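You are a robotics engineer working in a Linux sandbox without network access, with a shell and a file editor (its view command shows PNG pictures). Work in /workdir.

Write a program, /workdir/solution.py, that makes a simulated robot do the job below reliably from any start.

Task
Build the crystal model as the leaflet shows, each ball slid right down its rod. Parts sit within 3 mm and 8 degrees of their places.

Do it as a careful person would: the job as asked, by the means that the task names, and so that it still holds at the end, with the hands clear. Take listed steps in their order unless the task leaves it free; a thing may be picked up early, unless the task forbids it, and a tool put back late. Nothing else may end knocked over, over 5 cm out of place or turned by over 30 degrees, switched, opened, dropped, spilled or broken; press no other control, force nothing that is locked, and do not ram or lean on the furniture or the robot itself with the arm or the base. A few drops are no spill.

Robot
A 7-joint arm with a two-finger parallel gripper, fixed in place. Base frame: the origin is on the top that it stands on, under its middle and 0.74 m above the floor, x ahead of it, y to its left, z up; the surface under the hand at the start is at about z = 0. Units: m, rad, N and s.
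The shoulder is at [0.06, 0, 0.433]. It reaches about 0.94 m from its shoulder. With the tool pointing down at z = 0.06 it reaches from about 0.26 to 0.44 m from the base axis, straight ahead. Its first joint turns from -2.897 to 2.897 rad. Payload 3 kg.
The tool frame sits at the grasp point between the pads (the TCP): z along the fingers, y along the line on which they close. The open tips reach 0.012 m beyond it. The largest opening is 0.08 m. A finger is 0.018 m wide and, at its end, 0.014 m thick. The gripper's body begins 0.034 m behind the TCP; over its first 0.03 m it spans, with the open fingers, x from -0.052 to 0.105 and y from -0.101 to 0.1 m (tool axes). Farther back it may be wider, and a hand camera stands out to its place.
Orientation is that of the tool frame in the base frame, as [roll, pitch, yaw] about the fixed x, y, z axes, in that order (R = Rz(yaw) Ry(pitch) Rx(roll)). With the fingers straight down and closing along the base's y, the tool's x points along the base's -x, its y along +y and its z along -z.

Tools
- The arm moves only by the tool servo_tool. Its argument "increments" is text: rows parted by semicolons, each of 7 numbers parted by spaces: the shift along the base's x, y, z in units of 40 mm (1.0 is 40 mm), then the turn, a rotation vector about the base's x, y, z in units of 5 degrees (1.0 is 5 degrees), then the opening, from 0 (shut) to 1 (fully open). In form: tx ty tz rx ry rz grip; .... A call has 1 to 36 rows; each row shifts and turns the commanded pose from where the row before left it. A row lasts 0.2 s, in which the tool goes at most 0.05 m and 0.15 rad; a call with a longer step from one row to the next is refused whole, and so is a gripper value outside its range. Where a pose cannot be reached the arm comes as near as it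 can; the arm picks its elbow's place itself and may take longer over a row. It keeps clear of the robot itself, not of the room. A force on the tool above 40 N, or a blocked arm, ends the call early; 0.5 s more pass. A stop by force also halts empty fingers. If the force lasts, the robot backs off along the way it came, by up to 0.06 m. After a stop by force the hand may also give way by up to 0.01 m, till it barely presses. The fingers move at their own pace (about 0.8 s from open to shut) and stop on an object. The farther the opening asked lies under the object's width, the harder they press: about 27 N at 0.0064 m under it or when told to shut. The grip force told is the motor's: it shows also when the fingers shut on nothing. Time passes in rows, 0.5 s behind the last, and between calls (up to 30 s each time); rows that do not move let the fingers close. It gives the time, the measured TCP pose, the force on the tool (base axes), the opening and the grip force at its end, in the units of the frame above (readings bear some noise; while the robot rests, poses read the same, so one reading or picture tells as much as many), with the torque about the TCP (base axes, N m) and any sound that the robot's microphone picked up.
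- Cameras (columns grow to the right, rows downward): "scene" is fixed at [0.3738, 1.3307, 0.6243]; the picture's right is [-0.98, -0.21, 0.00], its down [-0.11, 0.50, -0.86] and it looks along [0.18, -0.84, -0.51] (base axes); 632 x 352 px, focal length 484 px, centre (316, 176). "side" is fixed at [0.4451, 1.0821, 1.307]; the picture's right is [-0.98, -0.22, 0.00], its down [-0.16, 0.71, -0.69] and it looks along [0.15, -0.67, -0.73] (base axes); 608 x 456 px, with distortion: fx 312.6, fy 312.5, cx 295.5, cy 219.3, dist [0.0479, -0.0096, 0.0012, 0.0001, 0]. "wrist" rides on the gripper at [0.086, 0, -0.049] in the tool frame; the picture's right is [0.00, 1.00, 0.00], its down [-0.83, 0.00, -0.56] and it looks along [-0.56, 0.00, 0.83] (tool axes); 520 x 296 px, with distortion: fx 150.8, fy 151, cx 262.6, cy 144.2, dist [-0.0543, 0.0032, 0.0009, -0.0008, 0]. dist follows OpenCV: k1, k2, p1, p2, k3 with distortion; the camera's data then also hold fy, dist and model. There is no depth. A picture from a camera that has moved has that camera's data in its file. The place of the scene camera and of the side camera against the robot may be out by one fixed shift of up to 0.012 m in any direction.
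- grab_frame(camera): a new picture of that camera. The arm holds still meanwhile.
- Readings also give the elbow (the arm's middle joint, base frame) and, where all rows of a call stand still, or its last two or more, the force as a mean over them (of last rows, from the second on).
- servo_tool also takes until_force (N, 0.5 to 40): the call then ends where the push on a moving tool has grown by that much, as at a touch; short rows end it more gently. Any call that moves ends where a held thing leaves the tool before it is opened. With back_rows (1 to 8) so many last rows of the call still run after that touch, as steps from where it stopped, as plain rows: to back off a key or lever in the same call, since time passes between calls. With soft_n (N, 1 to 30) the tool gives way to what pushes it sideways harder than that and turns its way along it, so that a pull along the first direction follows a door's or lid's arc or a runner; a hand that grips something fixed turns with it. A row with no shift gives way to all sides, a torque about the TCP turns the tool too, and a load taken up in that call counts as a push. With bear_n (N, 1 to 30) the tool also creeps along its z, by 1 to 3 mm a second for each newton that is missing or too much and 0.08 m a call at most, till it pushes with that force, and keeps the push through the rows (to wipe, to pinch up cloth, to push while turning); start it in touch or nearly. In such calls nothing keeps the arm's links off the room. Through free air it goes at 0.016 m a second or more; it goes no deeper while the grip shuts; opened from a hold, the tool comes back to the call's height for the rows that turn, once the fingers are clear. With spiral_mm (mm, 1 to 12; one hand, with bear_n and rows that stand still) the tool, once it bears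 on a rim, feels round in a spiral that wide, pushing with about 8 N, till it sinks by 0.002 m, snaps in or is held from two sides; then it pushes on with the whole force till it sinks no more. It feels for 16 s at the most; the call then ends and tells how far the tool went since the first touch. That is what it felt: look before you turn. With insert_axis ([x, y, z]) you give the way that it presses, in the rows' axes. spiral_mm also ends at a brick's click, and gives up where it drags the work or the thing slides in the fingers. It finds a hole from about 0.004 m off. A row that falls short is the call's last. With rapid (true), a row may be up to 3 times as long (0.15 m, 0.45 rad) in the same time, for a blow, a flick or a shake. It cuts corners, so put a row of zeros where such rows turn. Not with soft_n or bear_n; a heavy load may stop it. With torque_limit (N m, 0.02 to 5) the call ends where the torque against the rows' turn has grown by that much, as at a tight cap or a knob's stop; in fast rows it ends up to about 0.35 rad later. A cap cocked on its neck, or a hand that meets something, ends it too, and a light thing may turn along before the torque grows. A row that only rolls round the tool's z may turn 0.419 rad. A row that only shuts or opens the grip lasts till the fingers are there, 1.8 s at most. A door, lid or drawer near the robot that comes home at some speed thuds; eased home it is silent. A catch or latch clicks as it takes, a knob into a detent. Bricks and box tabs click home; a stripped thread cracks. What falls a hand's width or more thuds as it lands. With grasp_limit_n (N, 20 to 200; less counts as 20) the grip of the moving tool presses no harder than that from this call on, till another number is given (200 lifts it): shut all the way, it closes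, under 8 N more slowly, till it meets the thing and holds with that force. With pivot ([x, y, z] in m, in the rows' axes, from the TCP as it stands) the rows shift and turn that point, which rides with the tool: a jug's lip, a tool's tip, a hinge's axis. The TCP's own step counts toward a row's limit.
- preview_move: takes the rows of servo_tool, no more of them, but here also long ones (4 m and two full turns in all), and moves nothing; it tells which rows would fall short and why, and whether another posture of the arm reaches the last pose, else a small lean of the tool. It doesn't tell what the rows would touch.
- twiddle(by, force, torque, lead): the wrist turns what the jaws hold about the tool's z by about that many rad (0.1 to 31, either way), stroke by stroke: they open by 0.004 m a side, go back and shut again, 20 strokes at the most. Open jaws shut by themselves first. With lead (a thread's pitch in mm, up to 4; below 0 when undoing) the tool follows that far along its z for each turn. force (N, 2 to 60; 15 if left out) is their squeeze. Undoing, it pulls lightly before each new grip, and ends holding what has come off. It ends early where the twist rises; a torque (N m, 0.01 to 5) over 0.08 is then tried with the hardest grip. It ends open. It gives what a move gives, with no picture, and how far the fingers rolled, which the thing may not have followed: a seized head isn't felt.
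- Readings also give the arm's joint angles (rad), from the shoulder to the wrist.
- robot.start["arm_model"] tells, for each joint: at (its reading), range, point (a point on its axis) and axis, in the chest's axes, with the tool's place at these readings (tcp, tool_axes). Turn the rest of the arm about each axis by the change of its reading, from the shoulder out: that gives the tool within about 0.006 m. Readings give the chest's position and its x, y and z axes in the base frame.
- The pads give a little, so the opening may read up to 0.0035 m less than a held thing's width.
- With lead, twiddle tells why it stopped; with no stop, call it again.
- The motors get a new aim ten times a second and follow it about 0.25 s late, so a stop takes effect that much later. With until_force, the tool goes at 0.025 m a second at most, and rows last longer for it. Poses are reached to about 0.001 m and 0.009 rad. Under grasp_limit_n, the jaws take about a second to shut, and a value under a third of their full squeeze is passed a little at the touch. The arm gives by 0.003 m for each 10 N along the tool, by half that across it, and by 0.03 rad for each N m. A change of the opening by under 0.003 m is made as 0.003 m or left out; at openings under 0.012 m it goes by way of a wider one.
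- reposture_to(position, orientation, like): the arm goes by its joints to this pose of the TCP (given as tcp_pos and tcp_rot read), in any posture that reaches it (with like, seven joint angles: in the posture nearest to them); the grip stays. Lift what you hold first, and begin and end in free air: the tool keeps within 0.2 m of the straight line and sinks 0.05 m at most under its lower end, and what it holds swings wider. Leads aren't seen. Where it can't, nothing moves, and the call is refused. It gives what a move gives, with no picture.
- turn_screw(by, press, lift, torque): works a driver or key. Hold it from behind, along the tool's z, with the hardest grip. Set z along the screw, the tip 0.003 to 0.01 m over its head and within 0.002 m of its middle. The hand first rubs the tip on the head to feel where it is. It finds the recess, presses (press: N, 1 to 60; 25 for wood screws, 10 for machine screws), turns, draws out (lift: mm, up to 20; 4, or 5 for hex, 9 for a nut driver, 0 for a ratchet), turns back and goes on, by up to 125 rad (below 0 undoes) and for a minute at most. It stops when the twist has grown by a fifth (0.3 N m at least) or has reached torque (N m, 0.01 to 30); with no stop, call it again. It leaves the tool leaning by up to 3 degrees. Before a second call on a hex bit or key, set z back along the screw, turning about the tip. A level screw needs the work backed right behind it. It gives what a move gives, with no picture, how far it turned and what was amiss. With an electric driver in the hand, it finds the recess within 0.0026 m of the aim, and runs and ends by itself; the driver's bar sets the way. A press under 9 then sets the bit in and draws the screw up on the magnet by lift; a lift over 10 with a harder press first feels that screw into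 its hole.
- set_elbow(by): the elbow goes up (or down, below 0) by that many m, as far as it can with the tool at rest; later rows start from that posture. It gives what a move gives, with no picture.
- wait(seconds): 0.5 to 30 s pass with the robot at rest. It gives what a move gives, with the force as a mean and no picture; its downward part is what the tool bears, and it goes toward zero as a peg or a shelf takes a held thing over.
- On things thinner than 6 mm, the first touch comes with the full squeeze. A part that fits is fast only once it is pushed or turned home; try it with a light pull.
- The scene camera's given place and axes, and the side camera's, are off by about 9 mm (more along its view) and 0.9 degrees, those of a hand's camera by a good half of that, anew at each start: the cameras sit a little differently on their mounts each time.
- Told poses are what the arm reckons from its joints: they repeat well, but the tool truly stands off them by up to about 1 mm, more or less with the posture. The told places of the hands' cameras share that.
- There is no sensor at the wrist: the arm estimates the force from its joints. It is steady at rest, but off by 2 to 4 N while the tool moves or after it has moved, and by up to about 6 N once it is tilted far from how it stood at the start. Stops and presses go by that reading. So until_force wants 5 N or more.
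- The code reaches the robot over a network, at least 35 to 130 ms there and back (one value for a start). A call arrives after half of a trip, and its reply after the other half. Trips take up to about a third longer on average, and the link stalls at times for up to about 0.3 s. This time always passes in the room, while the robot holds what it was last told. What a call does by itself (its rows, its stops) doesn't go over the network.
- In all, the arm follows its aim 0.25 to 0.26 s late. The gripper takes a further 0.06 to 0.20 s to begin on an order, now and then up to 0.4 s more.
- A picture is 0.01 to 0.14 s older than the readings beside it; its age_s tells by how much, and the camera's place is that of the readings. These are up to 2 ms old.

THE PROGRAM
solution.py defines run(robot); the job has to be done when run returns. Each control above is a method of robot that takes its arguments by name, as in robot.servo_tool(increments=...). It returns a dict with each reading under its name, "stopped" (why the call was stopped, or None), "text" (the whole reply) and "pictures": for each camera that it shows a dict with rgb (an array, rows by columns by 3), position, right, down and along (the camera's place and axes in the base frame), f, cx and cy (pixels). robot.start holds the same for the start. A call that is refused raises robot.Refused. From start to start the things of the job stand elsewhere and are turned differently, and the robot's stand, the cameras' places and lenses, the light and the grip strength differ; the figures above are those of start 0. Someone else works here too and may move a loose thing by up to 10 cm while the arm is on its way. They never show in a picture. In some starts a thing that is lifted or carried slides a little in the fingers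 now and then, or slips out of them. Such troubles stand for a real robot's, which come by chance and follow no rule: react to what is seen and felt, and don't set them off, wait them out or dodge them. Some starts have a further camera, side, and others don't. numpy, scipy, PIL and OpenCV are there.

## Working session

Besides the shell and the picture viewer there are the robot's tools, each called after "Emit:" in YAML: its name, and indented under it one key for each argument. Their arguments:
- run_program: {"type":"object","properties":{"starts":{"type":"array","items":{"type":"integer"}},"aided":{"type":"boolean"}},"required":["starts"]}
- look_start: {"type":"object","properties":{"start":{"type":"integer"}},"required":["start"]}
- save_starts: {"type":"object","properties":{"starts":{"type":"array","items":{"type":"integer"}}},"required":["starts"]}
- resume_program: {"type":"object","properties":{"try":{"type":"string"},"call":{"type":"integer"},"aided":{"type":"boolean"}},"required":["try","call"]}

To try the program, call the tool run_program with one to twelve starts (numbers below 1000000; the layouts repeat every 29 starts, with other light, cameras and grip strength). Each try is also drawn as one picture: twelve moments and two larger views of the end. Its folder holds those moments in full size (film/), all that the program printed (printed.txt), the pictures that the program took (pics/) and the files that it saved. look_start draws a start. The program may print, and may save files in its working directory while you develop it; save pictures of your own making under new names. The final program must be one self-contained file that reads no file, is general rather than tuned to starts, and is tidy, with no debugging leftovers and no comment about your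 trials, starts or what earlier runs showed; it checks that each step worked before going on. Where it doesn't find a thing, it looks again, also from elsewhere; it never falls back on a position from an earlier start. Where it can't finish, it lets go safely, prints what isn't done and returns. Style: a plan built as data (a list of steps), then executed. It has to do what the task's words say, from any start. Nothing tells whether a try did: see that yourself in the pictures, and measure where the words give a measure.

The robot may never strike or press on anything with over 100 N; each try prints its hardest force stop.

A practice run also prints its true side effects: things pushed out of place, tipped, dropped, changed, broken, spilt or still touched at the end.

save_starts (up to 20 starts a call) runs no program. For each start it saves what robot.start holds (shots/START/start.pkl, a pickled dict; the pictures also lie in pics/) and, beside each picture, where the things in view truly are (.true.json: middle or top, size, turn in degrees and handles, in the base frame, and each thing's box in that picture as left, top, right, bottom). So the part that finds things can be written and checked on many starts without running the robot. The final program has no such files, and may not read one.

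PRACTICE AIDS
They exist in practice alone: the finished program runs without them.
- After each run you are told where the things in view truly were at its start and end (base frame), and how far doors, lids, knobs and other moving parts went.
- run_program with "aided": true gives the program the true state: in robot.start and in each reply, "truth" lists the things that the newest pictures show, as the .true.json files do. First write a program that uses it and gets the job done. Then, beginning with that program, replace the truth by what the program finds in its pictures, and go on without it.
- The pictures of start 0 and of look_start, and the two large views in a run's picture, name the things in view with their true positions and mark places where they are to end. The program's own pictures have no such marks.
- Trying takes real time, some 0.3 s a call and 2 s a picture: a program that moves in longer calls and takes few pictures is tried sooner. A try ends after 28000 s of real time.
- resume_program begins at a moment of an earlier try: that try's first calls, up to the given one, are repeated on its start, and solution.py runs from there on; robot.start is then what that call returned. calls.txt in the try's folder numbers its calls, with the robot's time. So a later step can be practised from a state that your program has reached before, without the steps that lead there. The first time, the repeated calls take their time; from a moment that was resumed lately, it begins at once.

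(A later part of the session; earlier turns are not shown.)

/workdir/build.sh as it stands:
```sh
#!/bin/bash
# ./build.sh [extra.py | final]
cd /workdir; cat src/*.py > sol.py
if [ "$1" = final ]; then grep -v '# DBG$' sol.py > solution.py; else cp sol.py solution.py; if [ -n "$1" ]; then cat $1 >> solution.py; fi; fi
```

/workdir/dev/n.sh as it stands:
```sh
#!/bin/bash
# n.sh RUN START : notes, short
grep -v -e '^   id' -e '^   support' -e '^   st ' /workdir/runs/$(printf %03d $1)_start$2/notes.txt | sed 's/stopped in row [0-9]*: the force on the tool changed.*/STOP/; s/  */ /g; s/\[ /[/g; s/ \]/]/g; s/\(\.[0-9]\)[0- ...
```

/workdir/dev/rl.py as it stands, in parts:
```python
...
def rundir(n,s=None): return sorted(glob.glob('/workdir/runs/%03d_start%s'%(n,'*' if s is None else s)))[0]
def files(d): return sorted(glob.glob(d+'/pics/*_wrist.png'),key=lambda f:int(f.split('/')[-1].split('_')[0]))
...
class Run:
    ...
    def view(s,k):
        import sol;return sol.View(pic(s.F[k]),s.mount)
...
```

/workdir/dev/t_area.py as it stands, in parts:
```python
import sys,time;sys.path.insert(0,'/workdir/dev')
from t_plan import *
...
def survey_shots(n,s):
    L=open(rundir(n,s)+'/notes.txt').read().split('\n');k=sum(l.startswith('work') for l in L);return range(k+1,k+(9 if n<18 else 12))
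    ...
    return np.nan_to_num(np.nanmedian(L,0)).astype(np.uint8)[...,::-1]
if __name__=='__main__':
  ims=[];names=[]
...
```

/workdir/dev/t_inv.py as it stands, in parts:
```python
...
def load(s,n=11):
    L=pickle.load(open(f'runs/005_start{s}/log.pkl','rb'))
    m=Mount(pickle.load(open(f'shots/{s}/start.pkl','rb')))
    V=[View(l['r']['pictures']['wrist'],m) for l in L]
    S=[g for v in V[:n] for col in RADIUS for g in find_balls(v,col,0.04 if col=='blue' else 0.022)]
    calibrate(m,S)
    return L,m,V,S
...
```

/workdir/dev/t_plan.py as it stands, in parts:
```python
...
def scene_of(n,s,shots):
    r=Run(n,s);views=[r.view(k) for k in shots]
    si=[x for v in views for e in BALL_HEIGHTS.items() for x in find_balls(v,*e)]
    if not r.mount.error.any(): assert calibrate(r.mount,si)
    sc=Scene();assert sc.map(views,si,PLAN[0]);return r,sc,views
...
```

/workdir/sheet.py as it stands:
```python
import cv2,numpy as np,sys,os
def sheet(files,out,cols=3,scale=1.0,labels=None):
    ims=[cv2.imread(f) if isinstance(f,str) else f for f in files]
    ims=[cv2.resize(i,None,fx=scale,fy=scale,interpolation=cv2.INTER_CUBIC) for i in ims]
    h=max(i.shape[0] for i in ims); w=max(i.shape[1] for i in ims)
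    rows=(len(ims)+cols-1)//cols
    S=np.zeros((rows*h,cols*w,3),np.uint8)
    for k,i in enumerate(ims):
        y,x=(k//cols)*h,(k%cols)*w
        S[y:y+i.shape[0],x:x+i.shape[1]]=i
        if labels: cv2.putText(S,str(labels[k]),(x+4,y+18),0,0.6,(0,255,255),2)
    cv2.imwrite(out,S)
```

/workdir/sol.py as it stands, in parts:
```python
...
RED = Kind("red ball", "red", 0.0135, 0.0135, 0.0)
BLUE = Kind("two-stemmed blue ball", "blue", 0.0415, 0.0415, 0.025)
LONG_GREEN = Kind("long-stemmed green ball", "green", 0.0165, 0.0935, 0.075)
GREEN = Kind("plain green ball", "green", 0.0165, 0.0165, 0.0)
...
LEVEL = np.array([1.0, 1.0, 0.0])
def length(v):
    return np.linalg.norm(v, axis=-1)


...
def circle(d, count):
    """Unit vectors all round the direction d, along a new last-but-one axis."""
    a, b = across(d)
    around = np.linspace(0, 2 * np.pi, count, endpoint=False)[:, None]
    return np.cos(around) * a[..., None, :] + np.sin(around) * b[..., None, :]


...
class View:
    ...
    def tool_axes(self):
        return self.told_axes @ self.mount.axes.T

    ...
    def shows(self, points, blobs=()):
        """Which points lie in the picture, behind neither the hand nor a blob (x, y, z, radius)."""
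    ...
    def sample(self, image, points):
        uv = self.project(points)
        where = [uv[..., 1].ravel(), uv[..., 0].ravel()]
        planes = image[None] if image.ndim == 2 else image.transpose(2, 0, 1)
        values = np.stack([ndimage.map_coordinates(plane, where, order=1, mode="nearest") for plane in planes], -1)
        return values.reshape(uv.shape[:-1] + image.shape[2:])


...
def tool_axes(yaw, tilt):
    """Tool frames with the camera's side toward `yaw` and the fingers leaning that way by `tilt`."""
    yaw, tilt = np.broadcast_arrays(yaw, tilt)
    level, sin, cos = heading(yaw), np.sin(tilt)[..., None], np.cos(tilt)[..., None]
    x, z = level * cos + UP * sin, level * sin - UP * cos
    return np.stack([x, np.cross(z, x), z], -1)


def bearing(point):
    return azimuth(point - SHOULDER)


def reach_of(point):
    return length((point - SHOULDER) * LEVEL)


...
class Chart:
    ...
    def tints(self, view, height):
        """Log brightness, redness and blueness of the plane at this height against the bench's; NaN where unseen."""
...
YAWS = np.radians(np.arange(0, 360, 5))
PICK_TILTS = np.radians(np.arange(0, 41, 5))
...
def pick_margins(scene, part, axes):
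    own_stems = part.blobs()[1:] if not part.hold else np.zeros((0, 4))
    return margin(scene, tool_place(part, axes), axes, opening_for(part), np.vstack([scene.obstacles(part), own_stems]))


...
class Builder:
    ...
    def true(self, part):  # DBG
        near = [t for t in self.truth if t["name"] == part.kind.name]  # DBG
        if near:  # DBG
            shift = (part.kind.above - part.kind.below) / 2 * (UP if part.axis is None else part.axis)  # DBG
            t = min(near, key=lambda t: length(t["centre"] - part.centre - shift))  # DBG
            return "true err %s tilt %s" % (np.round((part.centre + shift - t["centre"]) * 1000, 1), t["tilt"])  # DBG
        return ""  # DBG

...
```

View /workdir/start0/pics/000_scene.png

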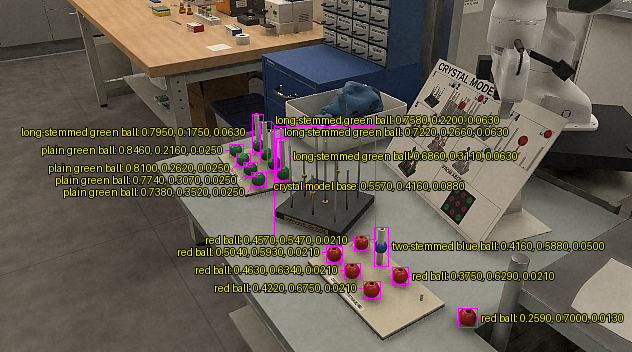

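View /tmp/a.png

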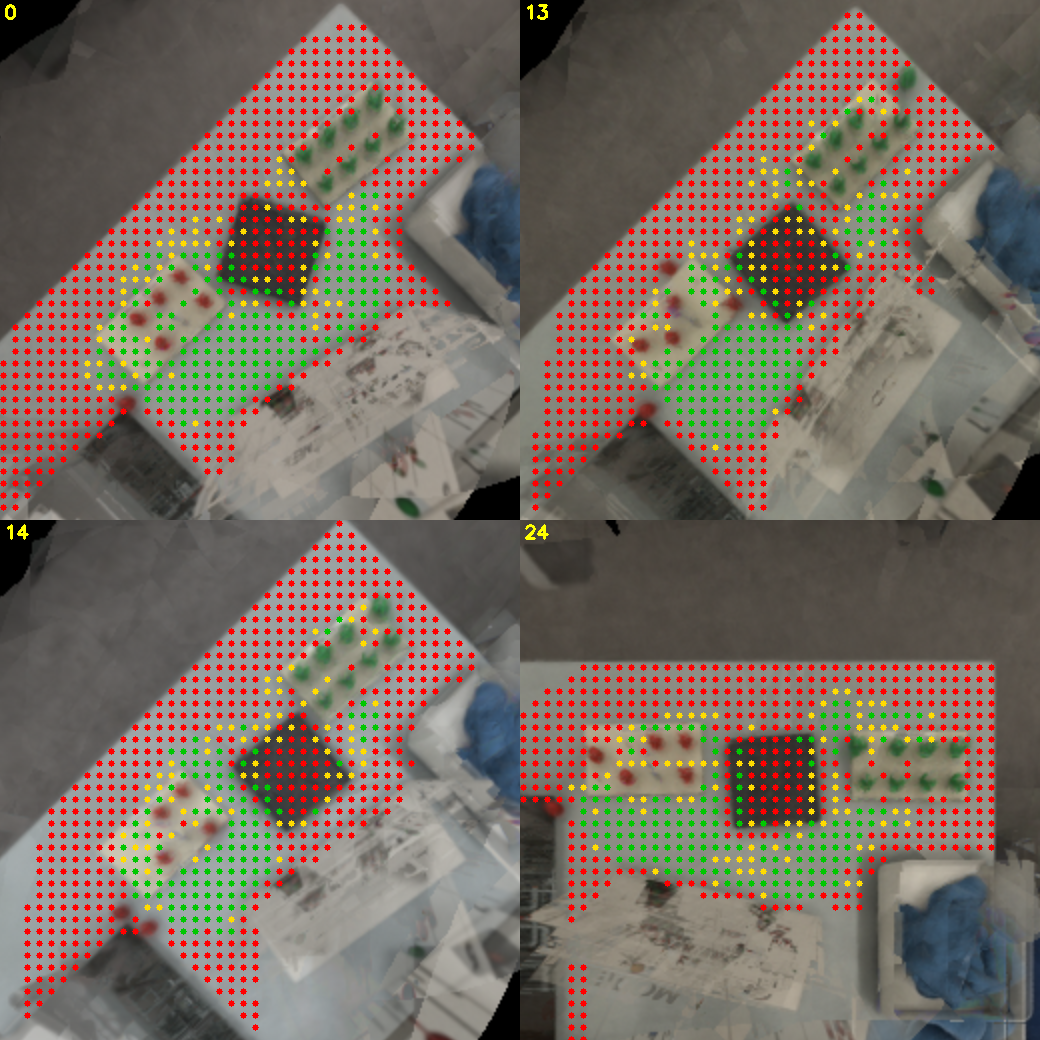

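```bash
cd /workdir && cat > dev/t_parts.py <<'EOF'
import sys,time,pickle;sys.path.insert(0,'/workdir/dev')
from t_plan import *
from t_area import survey_shots
def cached(s,fresh=False):
    import os
    f=f'/tmp/scene_{s}.pkl'
    if not fresh and os.path.exists(f): return pickle.load(open(f,'rb'))
    r,sc,views=scene_of(18,s,survey_shots(18,s))
    pickle.dump((sc,r.mount),open(f,'wb'));return sc,r.mount
def fix(sc):
    K={k.name:k for k in (RED,BLUE,GREEN,LONG_GREEN)}
    for p in sc.parts: p.kind=K[p.kind.name]
    return sc
if __name__=='__main__':
  fresh=sys.argv[1]=='f'
  for s in [int(a) for a in sys.argv[2:]]:
    sc,m=cached(s,fresh);fix(sc)
    out=[]
    for p in sorted(sc.parts,key=lambda p:p.kind.name):
        q=replace(p,hold=p.kind.hold*p.upright)
        axes=tool_axes(YAWS[::2,None],PICK_TILTS)
        a=pick_margins(sc,q,axes).max()
        rel,dis=sc.relief,sc.distances
        sc.relief=np.where(rel>0.021,0,rel);sc.distances=dis*0+1
        b=pick_margins(sc,q,axes).max();sc.relief,sc.distances=rel,dis
        out.append('%s%s%.2f:%.1f/%.1f'%(p.kind.name[0],'' if p.upright else '?',reach_of(p.centre),a,b))
    print(s,' '.join(out))
EOF
./build.sh; (python dev/t_parts.py f 0 4 13 14 > /tmp/o1 2>&1 &  python dev/t_parts.py f 17 24 11 20 > /tmp/o2 2>&1; wait); cat /tmp/o1 /tmp/o2
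```

```text
0 l0.70:3.9/3.9 l0.76:2.4/2.9 l0.71:3.4/3.4 l0.73:3.4/3.4 p0.76:0.1/0.1 p0.78:-0.2/-0.2 p0.82:-0.9/-0.9 p0.80:-1.0/-1.0 r0.75:1.3/1.3 r0.77:0.8/0.8 r0.74:1.6/1.6 r0.68:1.3/1.3 r0.70:1.4/1.4 r0.73:-0.8/1.8 t0.69:4.2/4.2
4 l0.69:4.1/4.1 l0.72:4.0/4.0 l0.70:3.4/3.4 l0.68:3.6/3.6 p0.75:-0.1/-0.1 p0.78:-0.8/0.3 p0.76:-0.0/-0.0 p0.74:0.3/0.3 r0.69:0.6/0.6 r0.77:1.0/1.0 r0.75:1.5/1.5 r0.78:0.2/0.8 r0.74:0.6/0.6 r0.79:0.9/0.9 t0.71:4.0/4.0
13 l0.68:3.9/3.9 l0.71:3.2/3.2 l0.69:3.3/3.3 l0.73:3.6/3.6 p0.74:0.3/0.3 p0.76:0.1/0.1 p0.77:-0.1/-0.1 p?0.81:-1.0/0.3 r0.78:-0.1/-0.1 r0.68:0.7/0.7 r0.82:0.6/0.6 r0.81:0.9/0.9 r0.77:-0.9/1.3 r0.76:1.1/1.1 t0.73:3.7/3.7
14 l0.72:4.0/4.0 l0.68:3.4/3.4 l0.68:3.5/3.5 l0.70:3.4/3.4 p0.74:-0.0/-0.0 p0.75:0.0/0.0 p0.78:-0.5/0.0 p0.76:0.0/0.0 r0.76:1.3/1.3 r0.78:0.4/0.4 r0.68:1.0/1.0 r?0.74:-0.9/1.6 r?0.80:-1.0/0.8 r0.74:1.5/1.5 t0.72:3.9/3.9
17 l0.68:3.5/3.5 l0.72:4.0/4.0 l0.70:3.4/3.4 l0.69:3.4/3.4 p0.74:0.5/0.5 p0.75:0.0/0.0 p0.78:-0.5/0.0 p0.76:0.0/0.0 r0.78:1.0/1.0 r0.76:1.3/1.3 r0.70:1.6/1.6 r0.80:0.8/0.8 r0.74:1.7/1.7 r?0.77:0.7/0.8
24 l0.65:3.5/3.5 l0.67:3.4/3.4 l0.69:3.9/4.0 l0.66:3.2/3.2 p0.71:0.4/0.4 p0.72:0.2/0.2 p0.74:-0.0/-0.0 p0.75:-0.6/0.7 r0.79:0.6/0.6 r0.70:1.6/1.6 r0.77:1.2/1.2 r0.82:-0.3/0.7 r0.75:1.4/1.4 r?0.79:-1.2/1.3 t0.73:3.8/3.8
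11 l0.72:3.8/3.8 l0.65:3.4/3.4 l0.69:3.3/3.3 l0.67:3.3/3.3 p0.71:0.3/0.3 p0.78:0.0/0.0 p0.73:0.1/0.1 p0.75:0.1/0.1 r0.75:1.5/1.5 r?0.75:0.7/0.7 r0.67:1.5/1.5 r0.77:1.0/1.0 r0.71:1.5/1.5 r0.73:-0.7/1.8 t0.69:4.2/4.2
20 l0.65:3.5/3.5 l0.67:3.3/3.3 l0.73:3.4/3.4 l0.70:3.3/3.3 p0.71:0.4/0.4 p0.73:0.0/0.0 p0.79:0.1/0.1 p0.76:0.0/0.0 r0.67:1.6/1.6 r0.77:1.0/1.0 r0.75:1.5/1.5 r0.78:0.6/1.2 r?0.71:-0.4/-0.4 r0.71:1.5/1.5 t0.69:4.2/4.2
```

```bash
cd /workdir && cat dev/t_hull.py; cat sheet.py 2>/dev/null | head -30; cat > dev/t_rel.py <<'EOF'
import sys;sys.path.insert(0,'/workdir/dev')
from t_parts import *
from sheet import sheet
ims=[];S=[int(a) for a in sys.argv[1:]]
for s in S:
    sc,m=cached(s);fix(sc)
    im=cv2.applyColorMap(np.uint8(np.clip(sc.relief/0.28,0,1)*255),cv2.COLORMAP_TURBO)
    im=cv2.resize(im,None,fx=2,fy=2,interpolation=cv2.INTER_NEAREST)
    for p in sc.parts:
        i,j=((p.centre-sc.chart.corner)[:2]/0.002).astype(int);cv2.circle(im,(int(j),int(i)),int(p.kind.radius/0.002),(255,255,255),1)
    ims.append(np.ascontiguousarray(np.rot90(im,2))[60:580,60:580])
sheet(ims,'/tmp/a.png',2,1.0,S)
EOF
python dev/t_rel.py 0 13 14 24
```

```text
import sys,time;sys.path.insert(0,'/workdir/dev')
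from t_area import *
import warnings;warnings.simplefilter('ignore')
ims=[];names=[]
for s in [int(a) for a in sys.argv[1:]]:
    t=time.time();r,sc,views=scene_of(18,s,survey_shots(18,s));print(s,round(time.time()-t,1),len(sc.parts),len(sc.trays),''.join(p.kind.name[0]+('' if p.upright else '?') for p in sc.parts))
    h=cv2.applyColorMap((sc.relief/0.28*255).astype(np.uint8),cv2.COLORMAP_TURBO);h[sc.relief==0]=90
    for p in sc.parts: cv2.circle(h,tuple(((p.centre-sc.chart.corner)[1::-1]/0.004).round().astype(int).tolist()),3,(255,255,255),-1)
    ims+=[cv2.resize(np.ascontiguousarray(np.rot90(x,2))[20:300,20:300],None,fx=1.4,fy=1.4,interpolation=0) for x in (top(sc,views),h)];names+=[s,s]
sheet(ims,'/tmp/a.png',4,1.0,names)
n=len(ims)//2;sheet(ims[1::2],'/tmp/a.png',4,1.0,names[1::2])
import cv2,numpy as np,sys,os
def sheet(files,out,cols=3,scale=1.0,labels=None):
    ims=[cv2.imread(f) if isinstance(f,str) else f for f in files]
    ims=[cv2.resize(i,None,fx=scale,fy=scale,interpolation=cv2.INTER_CUBIC) for i in ims]
    h=max(i.shape[0] for i in ims); w=max(i.shape[1] for i in ims)
    rows=(len(ims)+cols-1)//cols
    S=np.zeros((rows*h,cols*w,3),np.uint8)
    for k,i in enumerate(ims):
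        y,x=(k//cols)*h,(k%cols)*w
        S[y:y+i.shape[0],x:x+i.shape[1]]=i
        if labels: cv2.putText(S,str(labels[k]),(x+4,y+18),0,0.6,(0,255,255),2)
    cv2.imwrite(out,S)
```

View /tmp/a.png

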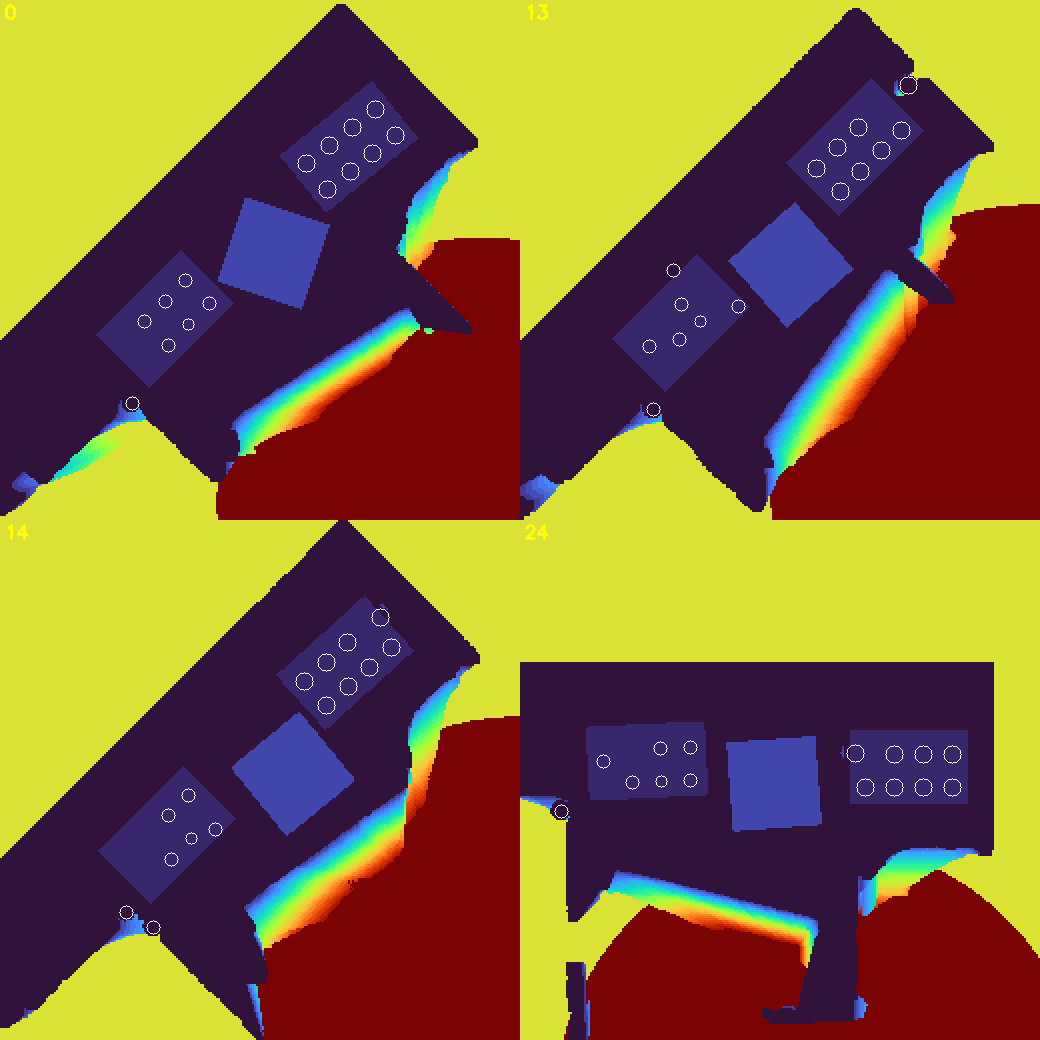

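```bash
cd /workdir && python - <<'EOF'
import sys;sys.path.insert(0,'/workdir/dev')
from rl import *
ims=[]
for s in (0,24):
    F=files(rundir(18,s));k=len(F)-11
    ims+=[F[k+5],F[k+6],F[k+10]]
sheet(ims,'/tmp/a.png',2,1.4)
EOF
```

```text
(no output)
```

View /tmp/a.png

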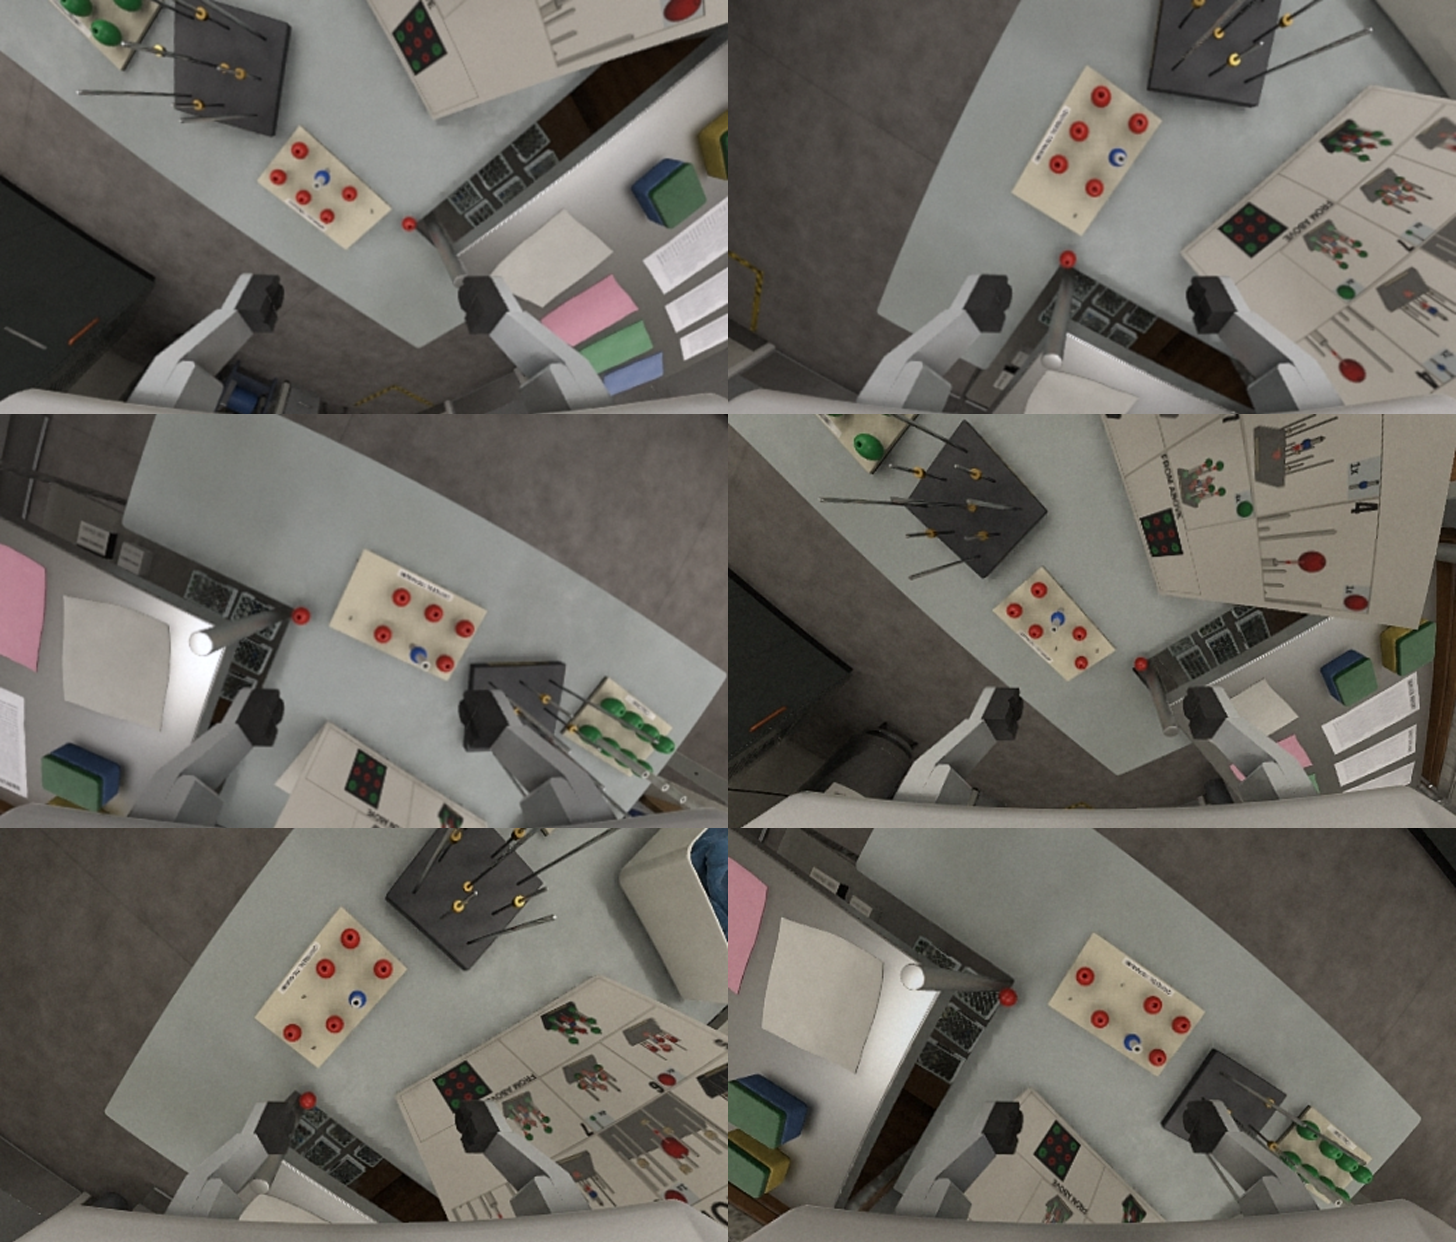

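```bash
cd /workdir && for s in 0 13 24; do echo == $s; dev/n.sh 11 $s | grep -E '^(pick|shift|TROUBLE|DROP|survey)' | cut -c1-170 | head -30; done; python - <<'EOF'
import json,glob
for s in (0,11,13,14,17,24):
    T=json.load(open(glob.glob(f'/workdir/shots/{s}/pics/*scene.true.json')[0]))
    T=T if isinstance(T,list) else T.get('things',T)
    print(s,[(t['name'][:3],[round(v,3) for v in t.get('centre',t.get('middle'))]) for t in T if t['name']=='red ball' and t.get('centre',t.get('middle'))[2]<0.018])
EOF
```

```text
== 0
survey [-0.0 0.0 0.0 -0.0 -0.0 -0.0] [0.0 -0.0 -0.] lllltrrrprrprpp 2 # 10
pick red ball [0.4 0.6 0.0] r 0.753 room 1.162 tilt 5.000 t 35.800
pick two-stemmed blue ball [0.4 0.588 0.0] r 0.688 room 3.104 tilt 15.000 t 68.000
TROUBLE the two-stemmed blue ball isn't seen in the hand None 0.027 115.600 # 22
survey [-0.0 0.0 0.0 -0.0 -0.0 -0.0] [0.0 -0.0 -0.0] ltlllrrrpprppr 2 # 30
pick two-stemmed blue ball [0.368 0.5 0.0] r 0.598 room 3.037 tilt 15.000 t 144.700
TROUBLE the two-stemmed blue ball isn't seen in the hand None 0.028 195.300 # 35
survey [-0.0 0.0 0.0 -0.0 -0.0 -0.0] [0.0 -0.0 -0.0] ltlllrrrpprprp 2 # 43
pick two-stemmed blue ball [0.2 0.5 0.0] r 0.613 room 3.006 tilt 15.000 t 227.100
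pick red ball [0.4 0.6 0.0] r 0.767 room 1.150 tilt 15.000 t 269.000
DROP red ball the way up [0.422 0.6 0.2] 3.600
TROUBLE the red ball has slipped out stopped in row 7: the held thing left the tool; the commanded pose is now the measured one 0.000 285.700 # 51
survey [-0.0 0.0 0.0 -0.0 -0.0 -0.0] [0.0 -0.0 -0.0] llllrprprppr 2 # 74
pick red ball [0.5 0.5 0.0] r 0.743 room 1.142 tilt 15.000 t 435.900
pick red ball [0.3 0.6 0.0] r 0.704 room 0.877 tilt 5.000 t 464.800
pick red ball [0.4 0.5 0.0] r 0.677 room 0.876 tilt 5.000 t 493.400
pick red ball [0.2 0.7 0.0] r 0.729 room 0.535 tilt 15.000 t 520.800
TROUBLE no red ball is in sight None 0.040 559.600 # 98
survey [-0.0 0.0 0.0 -0.0 -0.0 -0.0] [0.0 -0.0 -0.0] llllpppp 2 # 116
survey [-0.0 0.0 0.0 -0.0 -0.0 -0.0] [0.0 -0.0 -0.0] llllpppp 2 # 134
survey [-0.0 0.0 0.0 -0.0 -0.0 -0.0] [0.0 -0.0 -0.0] llllpppp 2 # 152
TROUBLE no red ball is in sight None 0.040 911.400 # 152
survey [-0.0 0.0 0.0 -0.0 -0.0 -0.0] [0.0 -0.0 -0.0] llllpppp 2 # 165
survey [-0.0 0.0 0.0 -0.0 -0.0 -0.0] [0.0 -0.0 -0.0] llllpppp 2 # 178
survey [-0.0 0.0 0.0 -0.0 -0.0 -0.0] [0.0 -0.0 -0.0] llllpppp 2 # 191
TROUBLE no red ball is in sight None 0.040 1153.800 # 191
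survey [-0.0 0.0 0.0 -0.0 -0.0 -0.0] [0.0 -0.0 -0.0] llllpppp 2 # 214
survey [-0.0 0.0 0.0 -0.0 -0.0 -0.0] [0.0 -0.0 -0.0] llllpppp 2 # 237
survey [-0.0 0.0 0.0 -0.0 -0.0 -0.0] [0.0 -0.0 -0.0] llllpppp 2 # 260
TROUBLE no red ball is in sight None 0.040 1613.900 # 260
== 13
survey [0.0 -0.0 0.0 -0.0 -0.0 -0.0] [0.001 -0.0 -0.0] ltlllrprrrrpprp? 2 # 10
pick red ball [0.3 0.7 0.0] r 0.809 room 0.924 tilt 20.000 t 36.600
pick two-stemmed blue ball [0.3 0.6 0.0] r 0.731 room 3.223 tilt 15.000 t 72.200
TROUBLE the two-stemmed blue ball isn't seen in the hand None 0.028 109.700 # 21
survey [0.0 -0.0 0.0 -0.0 -0.0 -0.0] [0.001 -0.0 -0.0] ltlllrrprrrppp? 2 # 29
pick two-stemmed blue ball [0.1 0.6 0.0] r 0.635 room 3.019 tilt 15.000 t 143.700
TROUBLE the two-stemmed blue ball isn't seen in the hand None 0.027 203.400 # 36
survey [0.0 -0.0 0.0 -0.0 -0.0 -0.0] [0.001 -0.0 -0.0] ltlllrrrrprppp? 2 # 44
pick two-stemmed blue ball [0.1 0.6 0.0] r 0.635 room 3.021 tilt 15.000 t 235.100
pick red ball [0.3 0.7 0.0] r 0.780 room 1.120 tilt 15.000 t 277.000
pick red ball [0.3 0.7 0.0] r 0.756 room 0.868 tilt 5.000 t 304.700
pick red ball [0.3 0.5 0.0] r 0.676 room 0.853 tilt 5.000 t 334.300
pick red ball [0.1 0.7 0.0] r 0.771 room 0.557 tilt 40.000 t 369.500
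pick red ball [0.459 0.7 0.0] r 0.824 room -0.017 tilt 20.000 t 409.400
shift red ball [0.459 0.7 0.0] [0. 0. 1.] 0.000 0.712 [0.2 0.5 0.] [30. 30.]
pick red ball [0.2 0.5 0.0] r 0.599 room 0.885 tilt 0.000 t 496.000
DROP red ball the way up [0.264 0.5 0.2] 3.600
TROUBLE the red ball has slipped out stopped in row 8: the held thing left the tool; the commanded pose is now the measured one 0.000 514.200 # 85
survey [0.0 -0.0 0.0 -0.0 -0.0 -0.0] [0.0 -0.0 -0.0] llllpr?ppp? 2 # 93
shift red ball [0.3 0.7 0.0] [0.5 0.6 0.4] 0.000 0.518 [0.2 0.5 0.] [4. 49.]
pick red ball [0.2 0.5 0.0] r 0.621 room 0.885 tilt 0.000 t 684.000
pick long-stemmed green ball [0.617 0.3 0.0] r 0.679 room 3.442 tilt 15.000 t 715.400
pick long-stemmed green ball [0.6 0.3 0.0] r 0.692 room 3.182 tilt 15.000 t 746.200
pick long-stemmed green ball [0.6 0.3 0.0] r 0.709 room 3.168 tilt 15.000 t 774.600
pick long-stemmed green ball [0.7 0.2 0.0] r 0.730 room 3.292 tilt 15.000 t 803.100
DROP long-stemmed green ball the way across [0.5 0.3 0.3] 5.100
TROUBLE the long-stemmed green ball has slipped out the held thing left the tool; the commanded pose is now the measured one 0.000 820.800 # 133
survey [0.0 -0.0 0.0 -0.0 -0.0 -0.0] [0.001 -0.0 -0.0] lppp?p 2 # 141
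pick long-stemmed green ball [0.5 0.3 0.0] r 0.655 room 3.011 tilt 15.000 t 854.000
pick plain green ball [0.7 0.3 0.0] r 0.755 room 1.536 tilt 15.000 t 891.600
== 24
survey [-0.0 -0.0 -0.0 0.0 0.0 -0.0] [-0.0 0.0 0.0] tllllrrrprppprr? 2 # 10
pick red ball [0.7 0.2 0.0] r 0.766 room 1.156 tilt 10.000 t 36.800
pick two-stemmed blue ball [0.7 0.3 0.0] r 0.725 room 3.257 tilt 15.000 t 70.500
pick red ball [0.7 0.3 0.0] r 0.786 room 1.103 tilt 10.000 t 101.500
pick red ball [0.7 0.2 0.0] r 0.703 room 0.802 tilt 5.000 t 132.800
pick red ball [0.7 0.3 0.0] r 0.751 room 0.779 tilt 10.000 t 163.800
pick red ball [0.7 0.434 0.0] r 0.817 room 0.110 tilt 15.000 t 198.900
shift red ball [0.7 0.434 0.0] [0. 0. 1.] 0.000 0.595 [0.5 0.2 0.] [20. 20.]
DROP red ball the way across [0.6 0.3 0.2] 7.700
TROUBLE the red ball has slipped out the held thing left the tool; the commanded pose is now the measured one 0.000 228.900 # 43
survey [-0.0 -0.0 -0.0 0.0 0.0 -0.0] [-0.001 0.0 -0.0] llllr?ppppr? 2 # 51
shift red ball [0.7 0.3 0.0] [0.2 0.9 0.1] 0.000 0.999 [0.5 0.2 0.] [10. 10.]
shift red ball [0.585 0.2 0.0] [-0.6 -0.7 0.1] 0.000 1.007 [0.6 0.3 0.] [5. 5.]
shift red ball [0.6 0.3 0.0] [0.5 -0.8 0.1] 0.000 0.690 [0.5 0.2 0.] [-21. 49.]
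pick red ball [0.5 0.2 0.014] r 0.584 room 0.787 tilt 5.000 t 544.500
TROUBLE the way down was blocked stopped in row 6: the force on the tool passed its limit at 53 N (the readings are from after the stop); the commanded pose is now the me
survey [-0.0 -0.0 -0.0 0.0 0.0 -0.0] [-0.001 0.0 -0.0] llllppppr? 2 # 101
TROUBLE the hand has no room to take the part None 0.040 698.000 # 106
survey [-0.0 -0.0 -0.0 0.0 0.0 -0.0] [-0.001 0.0 -0.0] llllppppr? 2 # 114
TROUBLE the hand has no room to take the part None 0.040 776.200 # 119
survey [-0.0 -0.0 -0.0 0.0 0.0 -0.0] [-0.001 0.0 -0.0] llllppppr? 2 # 127
TROUBLE the hand has no room to take the part None 0.040 852.000 # 132
survey [-0.0 -0.0 -0.0 0.0 0.0 -0.0] [-0.001 0.0 -0.0] llllppppr? 2 # 140
TROUBLE the hand has no room to take the part None 0.040 931.100 # 145
survey [-0.0 -0.0 -0.0 0.0 0.0 -0.0] [-0.001 0.0 -0.0] llllppppr? 2 # 153
shift red ball [0.6 0.5 0.0] [-0.7 0.6 0.0] 0.000 0.907 [0.6 0.2 0.] [35. 35.]
TROUBLE the way down was blocked stopped in row 11: the force on the tool passed its limit at 40 N (the readings are from after the stop); the commanded pose is now the m
survey [-0.0 -0.0 -0.0 0.0 0.0 -0.0] [-0.001 0.0 -0.0] llllppppr? 2 # 167
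shift red ball [0.6 0.5 0.015] None 0.000 -0.049 [0.5 0.3 0.] [35. 35.]
TROUBLE the way down was blocked STOP
0 [('red', [0.259, 0.7, 0.013])]
11 [('red', [0.66, 0.414, 0.013]), ('red', [0.807, 0.103, 0.014])]
13 [('red', [0.183, 0.761, 0.013]), ('red', [0.46, 0.72, 0.013])]
14 [('red', [0.169, 0.734, 0.013]), ('red', [0.199, 0.788, 0.013])]
17 [('red', [0.218, 0.756, 0.013])]
24 [('red', [0.652, 0.519, 0.014])]
```

```bash
cd /workdir && cat > dev/t_post.py <<'EOF'
import sys;sys.path.insert(0,'/workdir/dev')
from t_parts import *
from sheet import sheet
s=int(sys.argv[1]);sc,m=cached(s);fix(sc);r=Run(18,s);r.mount.error=m.error
views=[r.view(k) for k in survey_shots(18,s)]
ball=max((p for p in sc.parts if p.kind is RED),key=lambda p:bearing(p.centre)).centre;print(ball)
ims=[]
# ortho pictures at several heights
g=np.stack(np.meshgrid(np.arange(-0.15,0.15,0.001),np.arange(-0.15,0.15,0.001),indexing='ij'),-1)[::-1,::-1]
for z in [float(a) for a in sys.argv[2:]]:
    P=np.concatenate([g+ball[:2],np.full(g.shape[:2]+(1,),z)],-1)
    L=[np.where(v.shows(P)[...,None],v.sample(v.rgb,P),np.nan) for v in views if length((v.place-ball)*LEVEL)<0.36]
    im=np.nan_to_num(np.nanmean(L,0)).astype(np.uint8)[...,::-1].copy();cv2.circle(im,(150,150),15,(0,255,255),1)
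    ims.append(im)
print(len(L))
sheet(ims,'/tmp/a.png',3,1.5,sys.argv[2:])
EOF
python dev/t_post.py 24 0 0.06 0.08 0.1 0.12 0.156 2>&1 | grep -v Warn
```

```text
[0.653 0.518 0.014]
3
```

View /tmp/a.png

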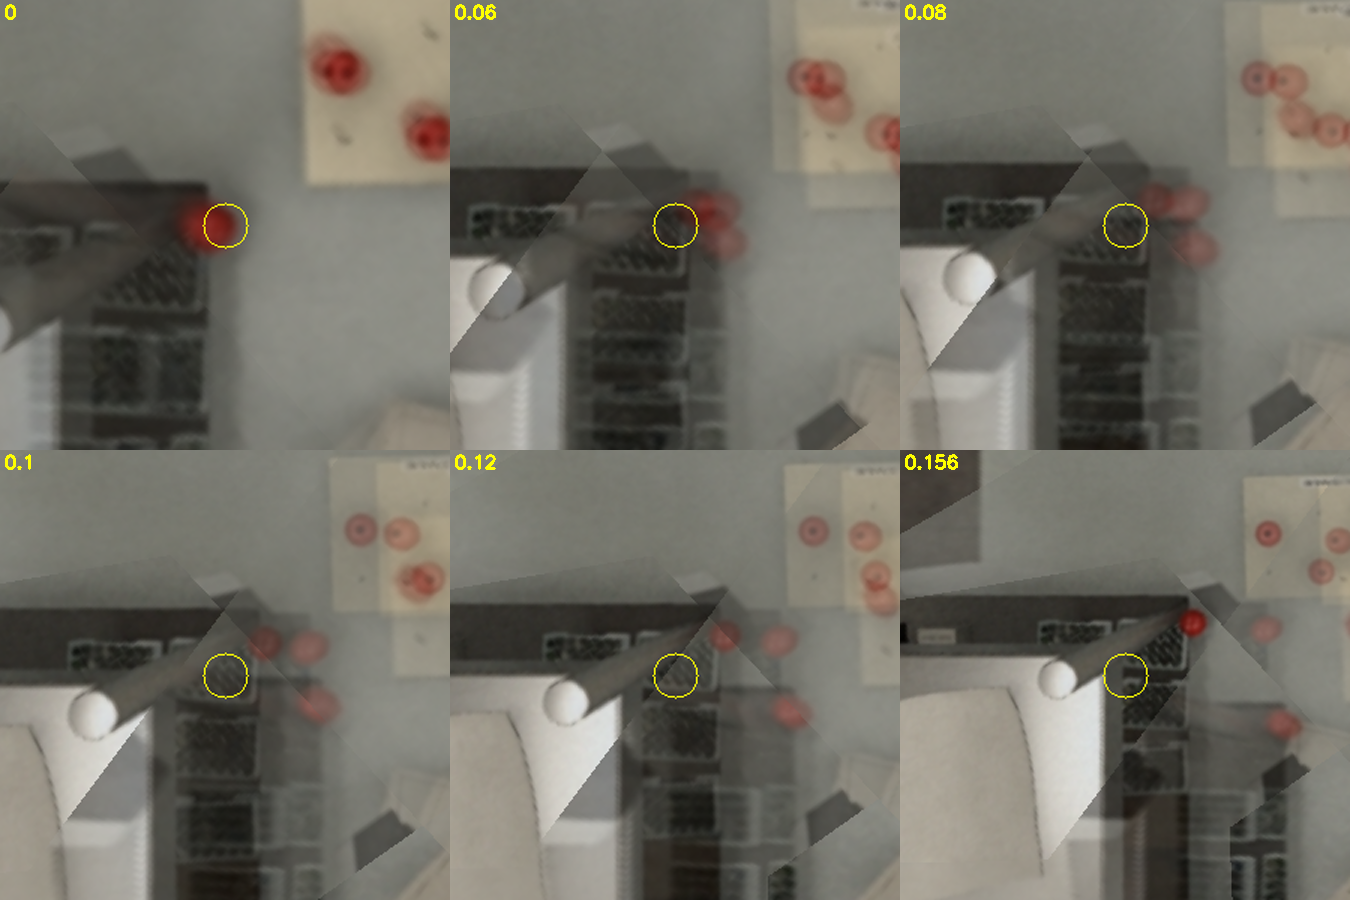

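```bash
cd /workdir && cat > dev/t_floor.py <<'EOF'
import sys;sys.path.insert(0,'/workdir/dev')
from t_parts import *
from sheet import sheet
import warnings;warnings.simplefilter('ignore')
ims=[];names=[]
for s in [int(a) for a in sys.argv[1:]]:
    sc,m=cached(s);fix(sc);r=Run(18,s);r.mount.error=m.error
    views=[r.view(k) for k in survey_shots(18,s)];ch=sc.chart
    T=np.array([ch.tints(v,0) for v in views]);far=(reach_of(ch.points)>1.05)
    for v,t in zip(views,T):
        x=t[far&np.isfinite(t[...,0])]
        if len(x)>300: print(s,len(x),np.percentile(x,[10,50,90],0).T.round(2).tolist(),np.percentile(v.sample(v.slope,ch.points)[far&np.isfinite(t[...,0])],[50,90]).round(3))
    for k in (3,4,7,8):
        v=views[k];im=np.where(np.isfinite(T[k][...,:1]),v.sample(v.rgb,ch.points),0).astype(np.uint8)[...,::-1]
        ims.append(np.ascontiguousarray(np.rot90(im,2)));names.append(f'{s}:{k}')
sheet(ims,'/tmp/a.png',4,1.0,names)
EOF
python dev/t_floor.py 0 24 4
```

```text
0 2674 [[-1.37, -0.63, -0.24], [0.02, 0.07, 0.08], [-0.03, -0.02, 0.01]] [0.024 0.176]
0 13081 [[-0.73, -0.59, -0.34], [0.06, 0.07, 0.08], [-0.03, -0.02, -0.01]] [0.016 0.041]
0 3390 [[-0.73, -0.63, -0.51], [0.06, 0.07, 0.08], [-0.03, -0.02, -0.01]] [0.016 0.035]
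0 3638 [[-0.79, -0.61, -0.47], [0.06, 0.07, 0.08], [-0.04, -0.03, -0.02]] [0.015 0.033]
0 4606 [[-0.79, -0.68, -0.28], [0.02, 0.07, 0.08], [-0.04, -0.03, -0.01]] [0.012 0.022]
0 5580 [[-0.74, -0.56, -0.45], [0.07, 0.08, 0.09], [-0.03, -0.02, -0.01]] [0.012 0.025]
0 3861 [[-0.71, -0.61, -0.48], [0.06, 0.07, 0.09], [-0.04, -0.02, -0.01]] [0.012 0.023]
0 4157 [[-0.76, -0.44, -0.31], [0.07, 0.07, 0.08], [-0.03, -0.02, -0.01]] [0.011 0.019]
0 3946 [[-0.81, -0.48, -0.36], [0.05, 0.07, 0.08], [-0.04, -0.03, -0.02]] [0.009 0.019]
24 2110 [[-1.42, -0.63, -0.05], [0.0, 0.06, 0.08], [-0.04, -0.01, 0.03]] [0.027 0.201]
24 12919 [[-0.77, -0.64, -0.46], [0.04, 0.07, 0.09], [-0.04, -0.03, -0.0]] [0.018 0.06 ]
24 3667 [[-0.72, -0.62, -0.54], [0.06, 0.08, 0.09], [-0.04, -0.03, -0.01]] [0.018 0.031]
24 4260 [[-0.8, -0.69, -0.6], [0.06, 0.07, 0.09], [-0.05, -0.03, -0.01]] [0.017 0.033]
24 6652 [[-0.75, -0.67, -0.55], [0.05, 0.07, 0.09], [-0.05, -0.03, -0.01]] [0.013 0.024]
24 9145 [[-0.87, -0.66, -0.55], [0.06, 0.08, 0.09], [-0.04, -0.03, -0.01]] [0.016 0.041]
24 3267 [[-0.61, -0.55, -0.45], [0.06, 0.08, 0.09], [-0.04, -0.03, -0.01]] [0.013 0.022]
24 5526 [[-0.66, -0.45, -0.01], [0.0, 0.07, 0.09], [-0.04, -0.03, -0.0]] [0.013 0.023]
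24 3654 [[-0.69, -0.59, -0.52], [0.06, 0.07, 0.09], [-0.05, -0.03, -0.02]] [0.014 0.024]
4 914 [[-0.6, -0.5, -0.05], [-0.0, 0.06, 0.07], [-0.02, -0.01, 0.01]] [0.014 0.051]
4 9747 [[-0.9, -0.59, -0.39], [0.03, 0.07, 0.08], [-0.02, -0.01, 0.0]] [0.013 0.099]
4 3812 [[-0.72, -0.62, -0.54], [0.07, 0.08, 0.08], [-0.02, -0.01, -0.0]] [0.012 0.023]
4 4255 [[-0.79, -0.67, -0.55], [0.06, 0.07, 0.08], [-0.02, -0.01, -0.01]] [0.014 0.028]
4 6980 [[-0.73, -0.64, -0.54], [0.06, 0.07, 0.08], [-0.02, -0.02, -0.01]] [0.01  0.018]
4 9178 [[-0.83, -0.63, -0.51], [0.07, 0.07, 0.08], [-0.02, -0.01, -0.0]] [0.011 0.038]
4 3250 [[-0.62, -0.56, -0.48], [0.07, 0.07, 0.08], [-0.02, -0.01, -0.0]] [0.01  0.018]
4 5611 [[-0.67, -0.46, -0.36], [0.06, 0.07, 0.08], [-0.02, -0.01, -0.0]] [0.009 0.018]
4 3799 [[-0.69, -0.58, -0.5], [0.06, 0.06, 0.07], [-0.02, -0.01, -0.0]] [0.009 0.016]
```

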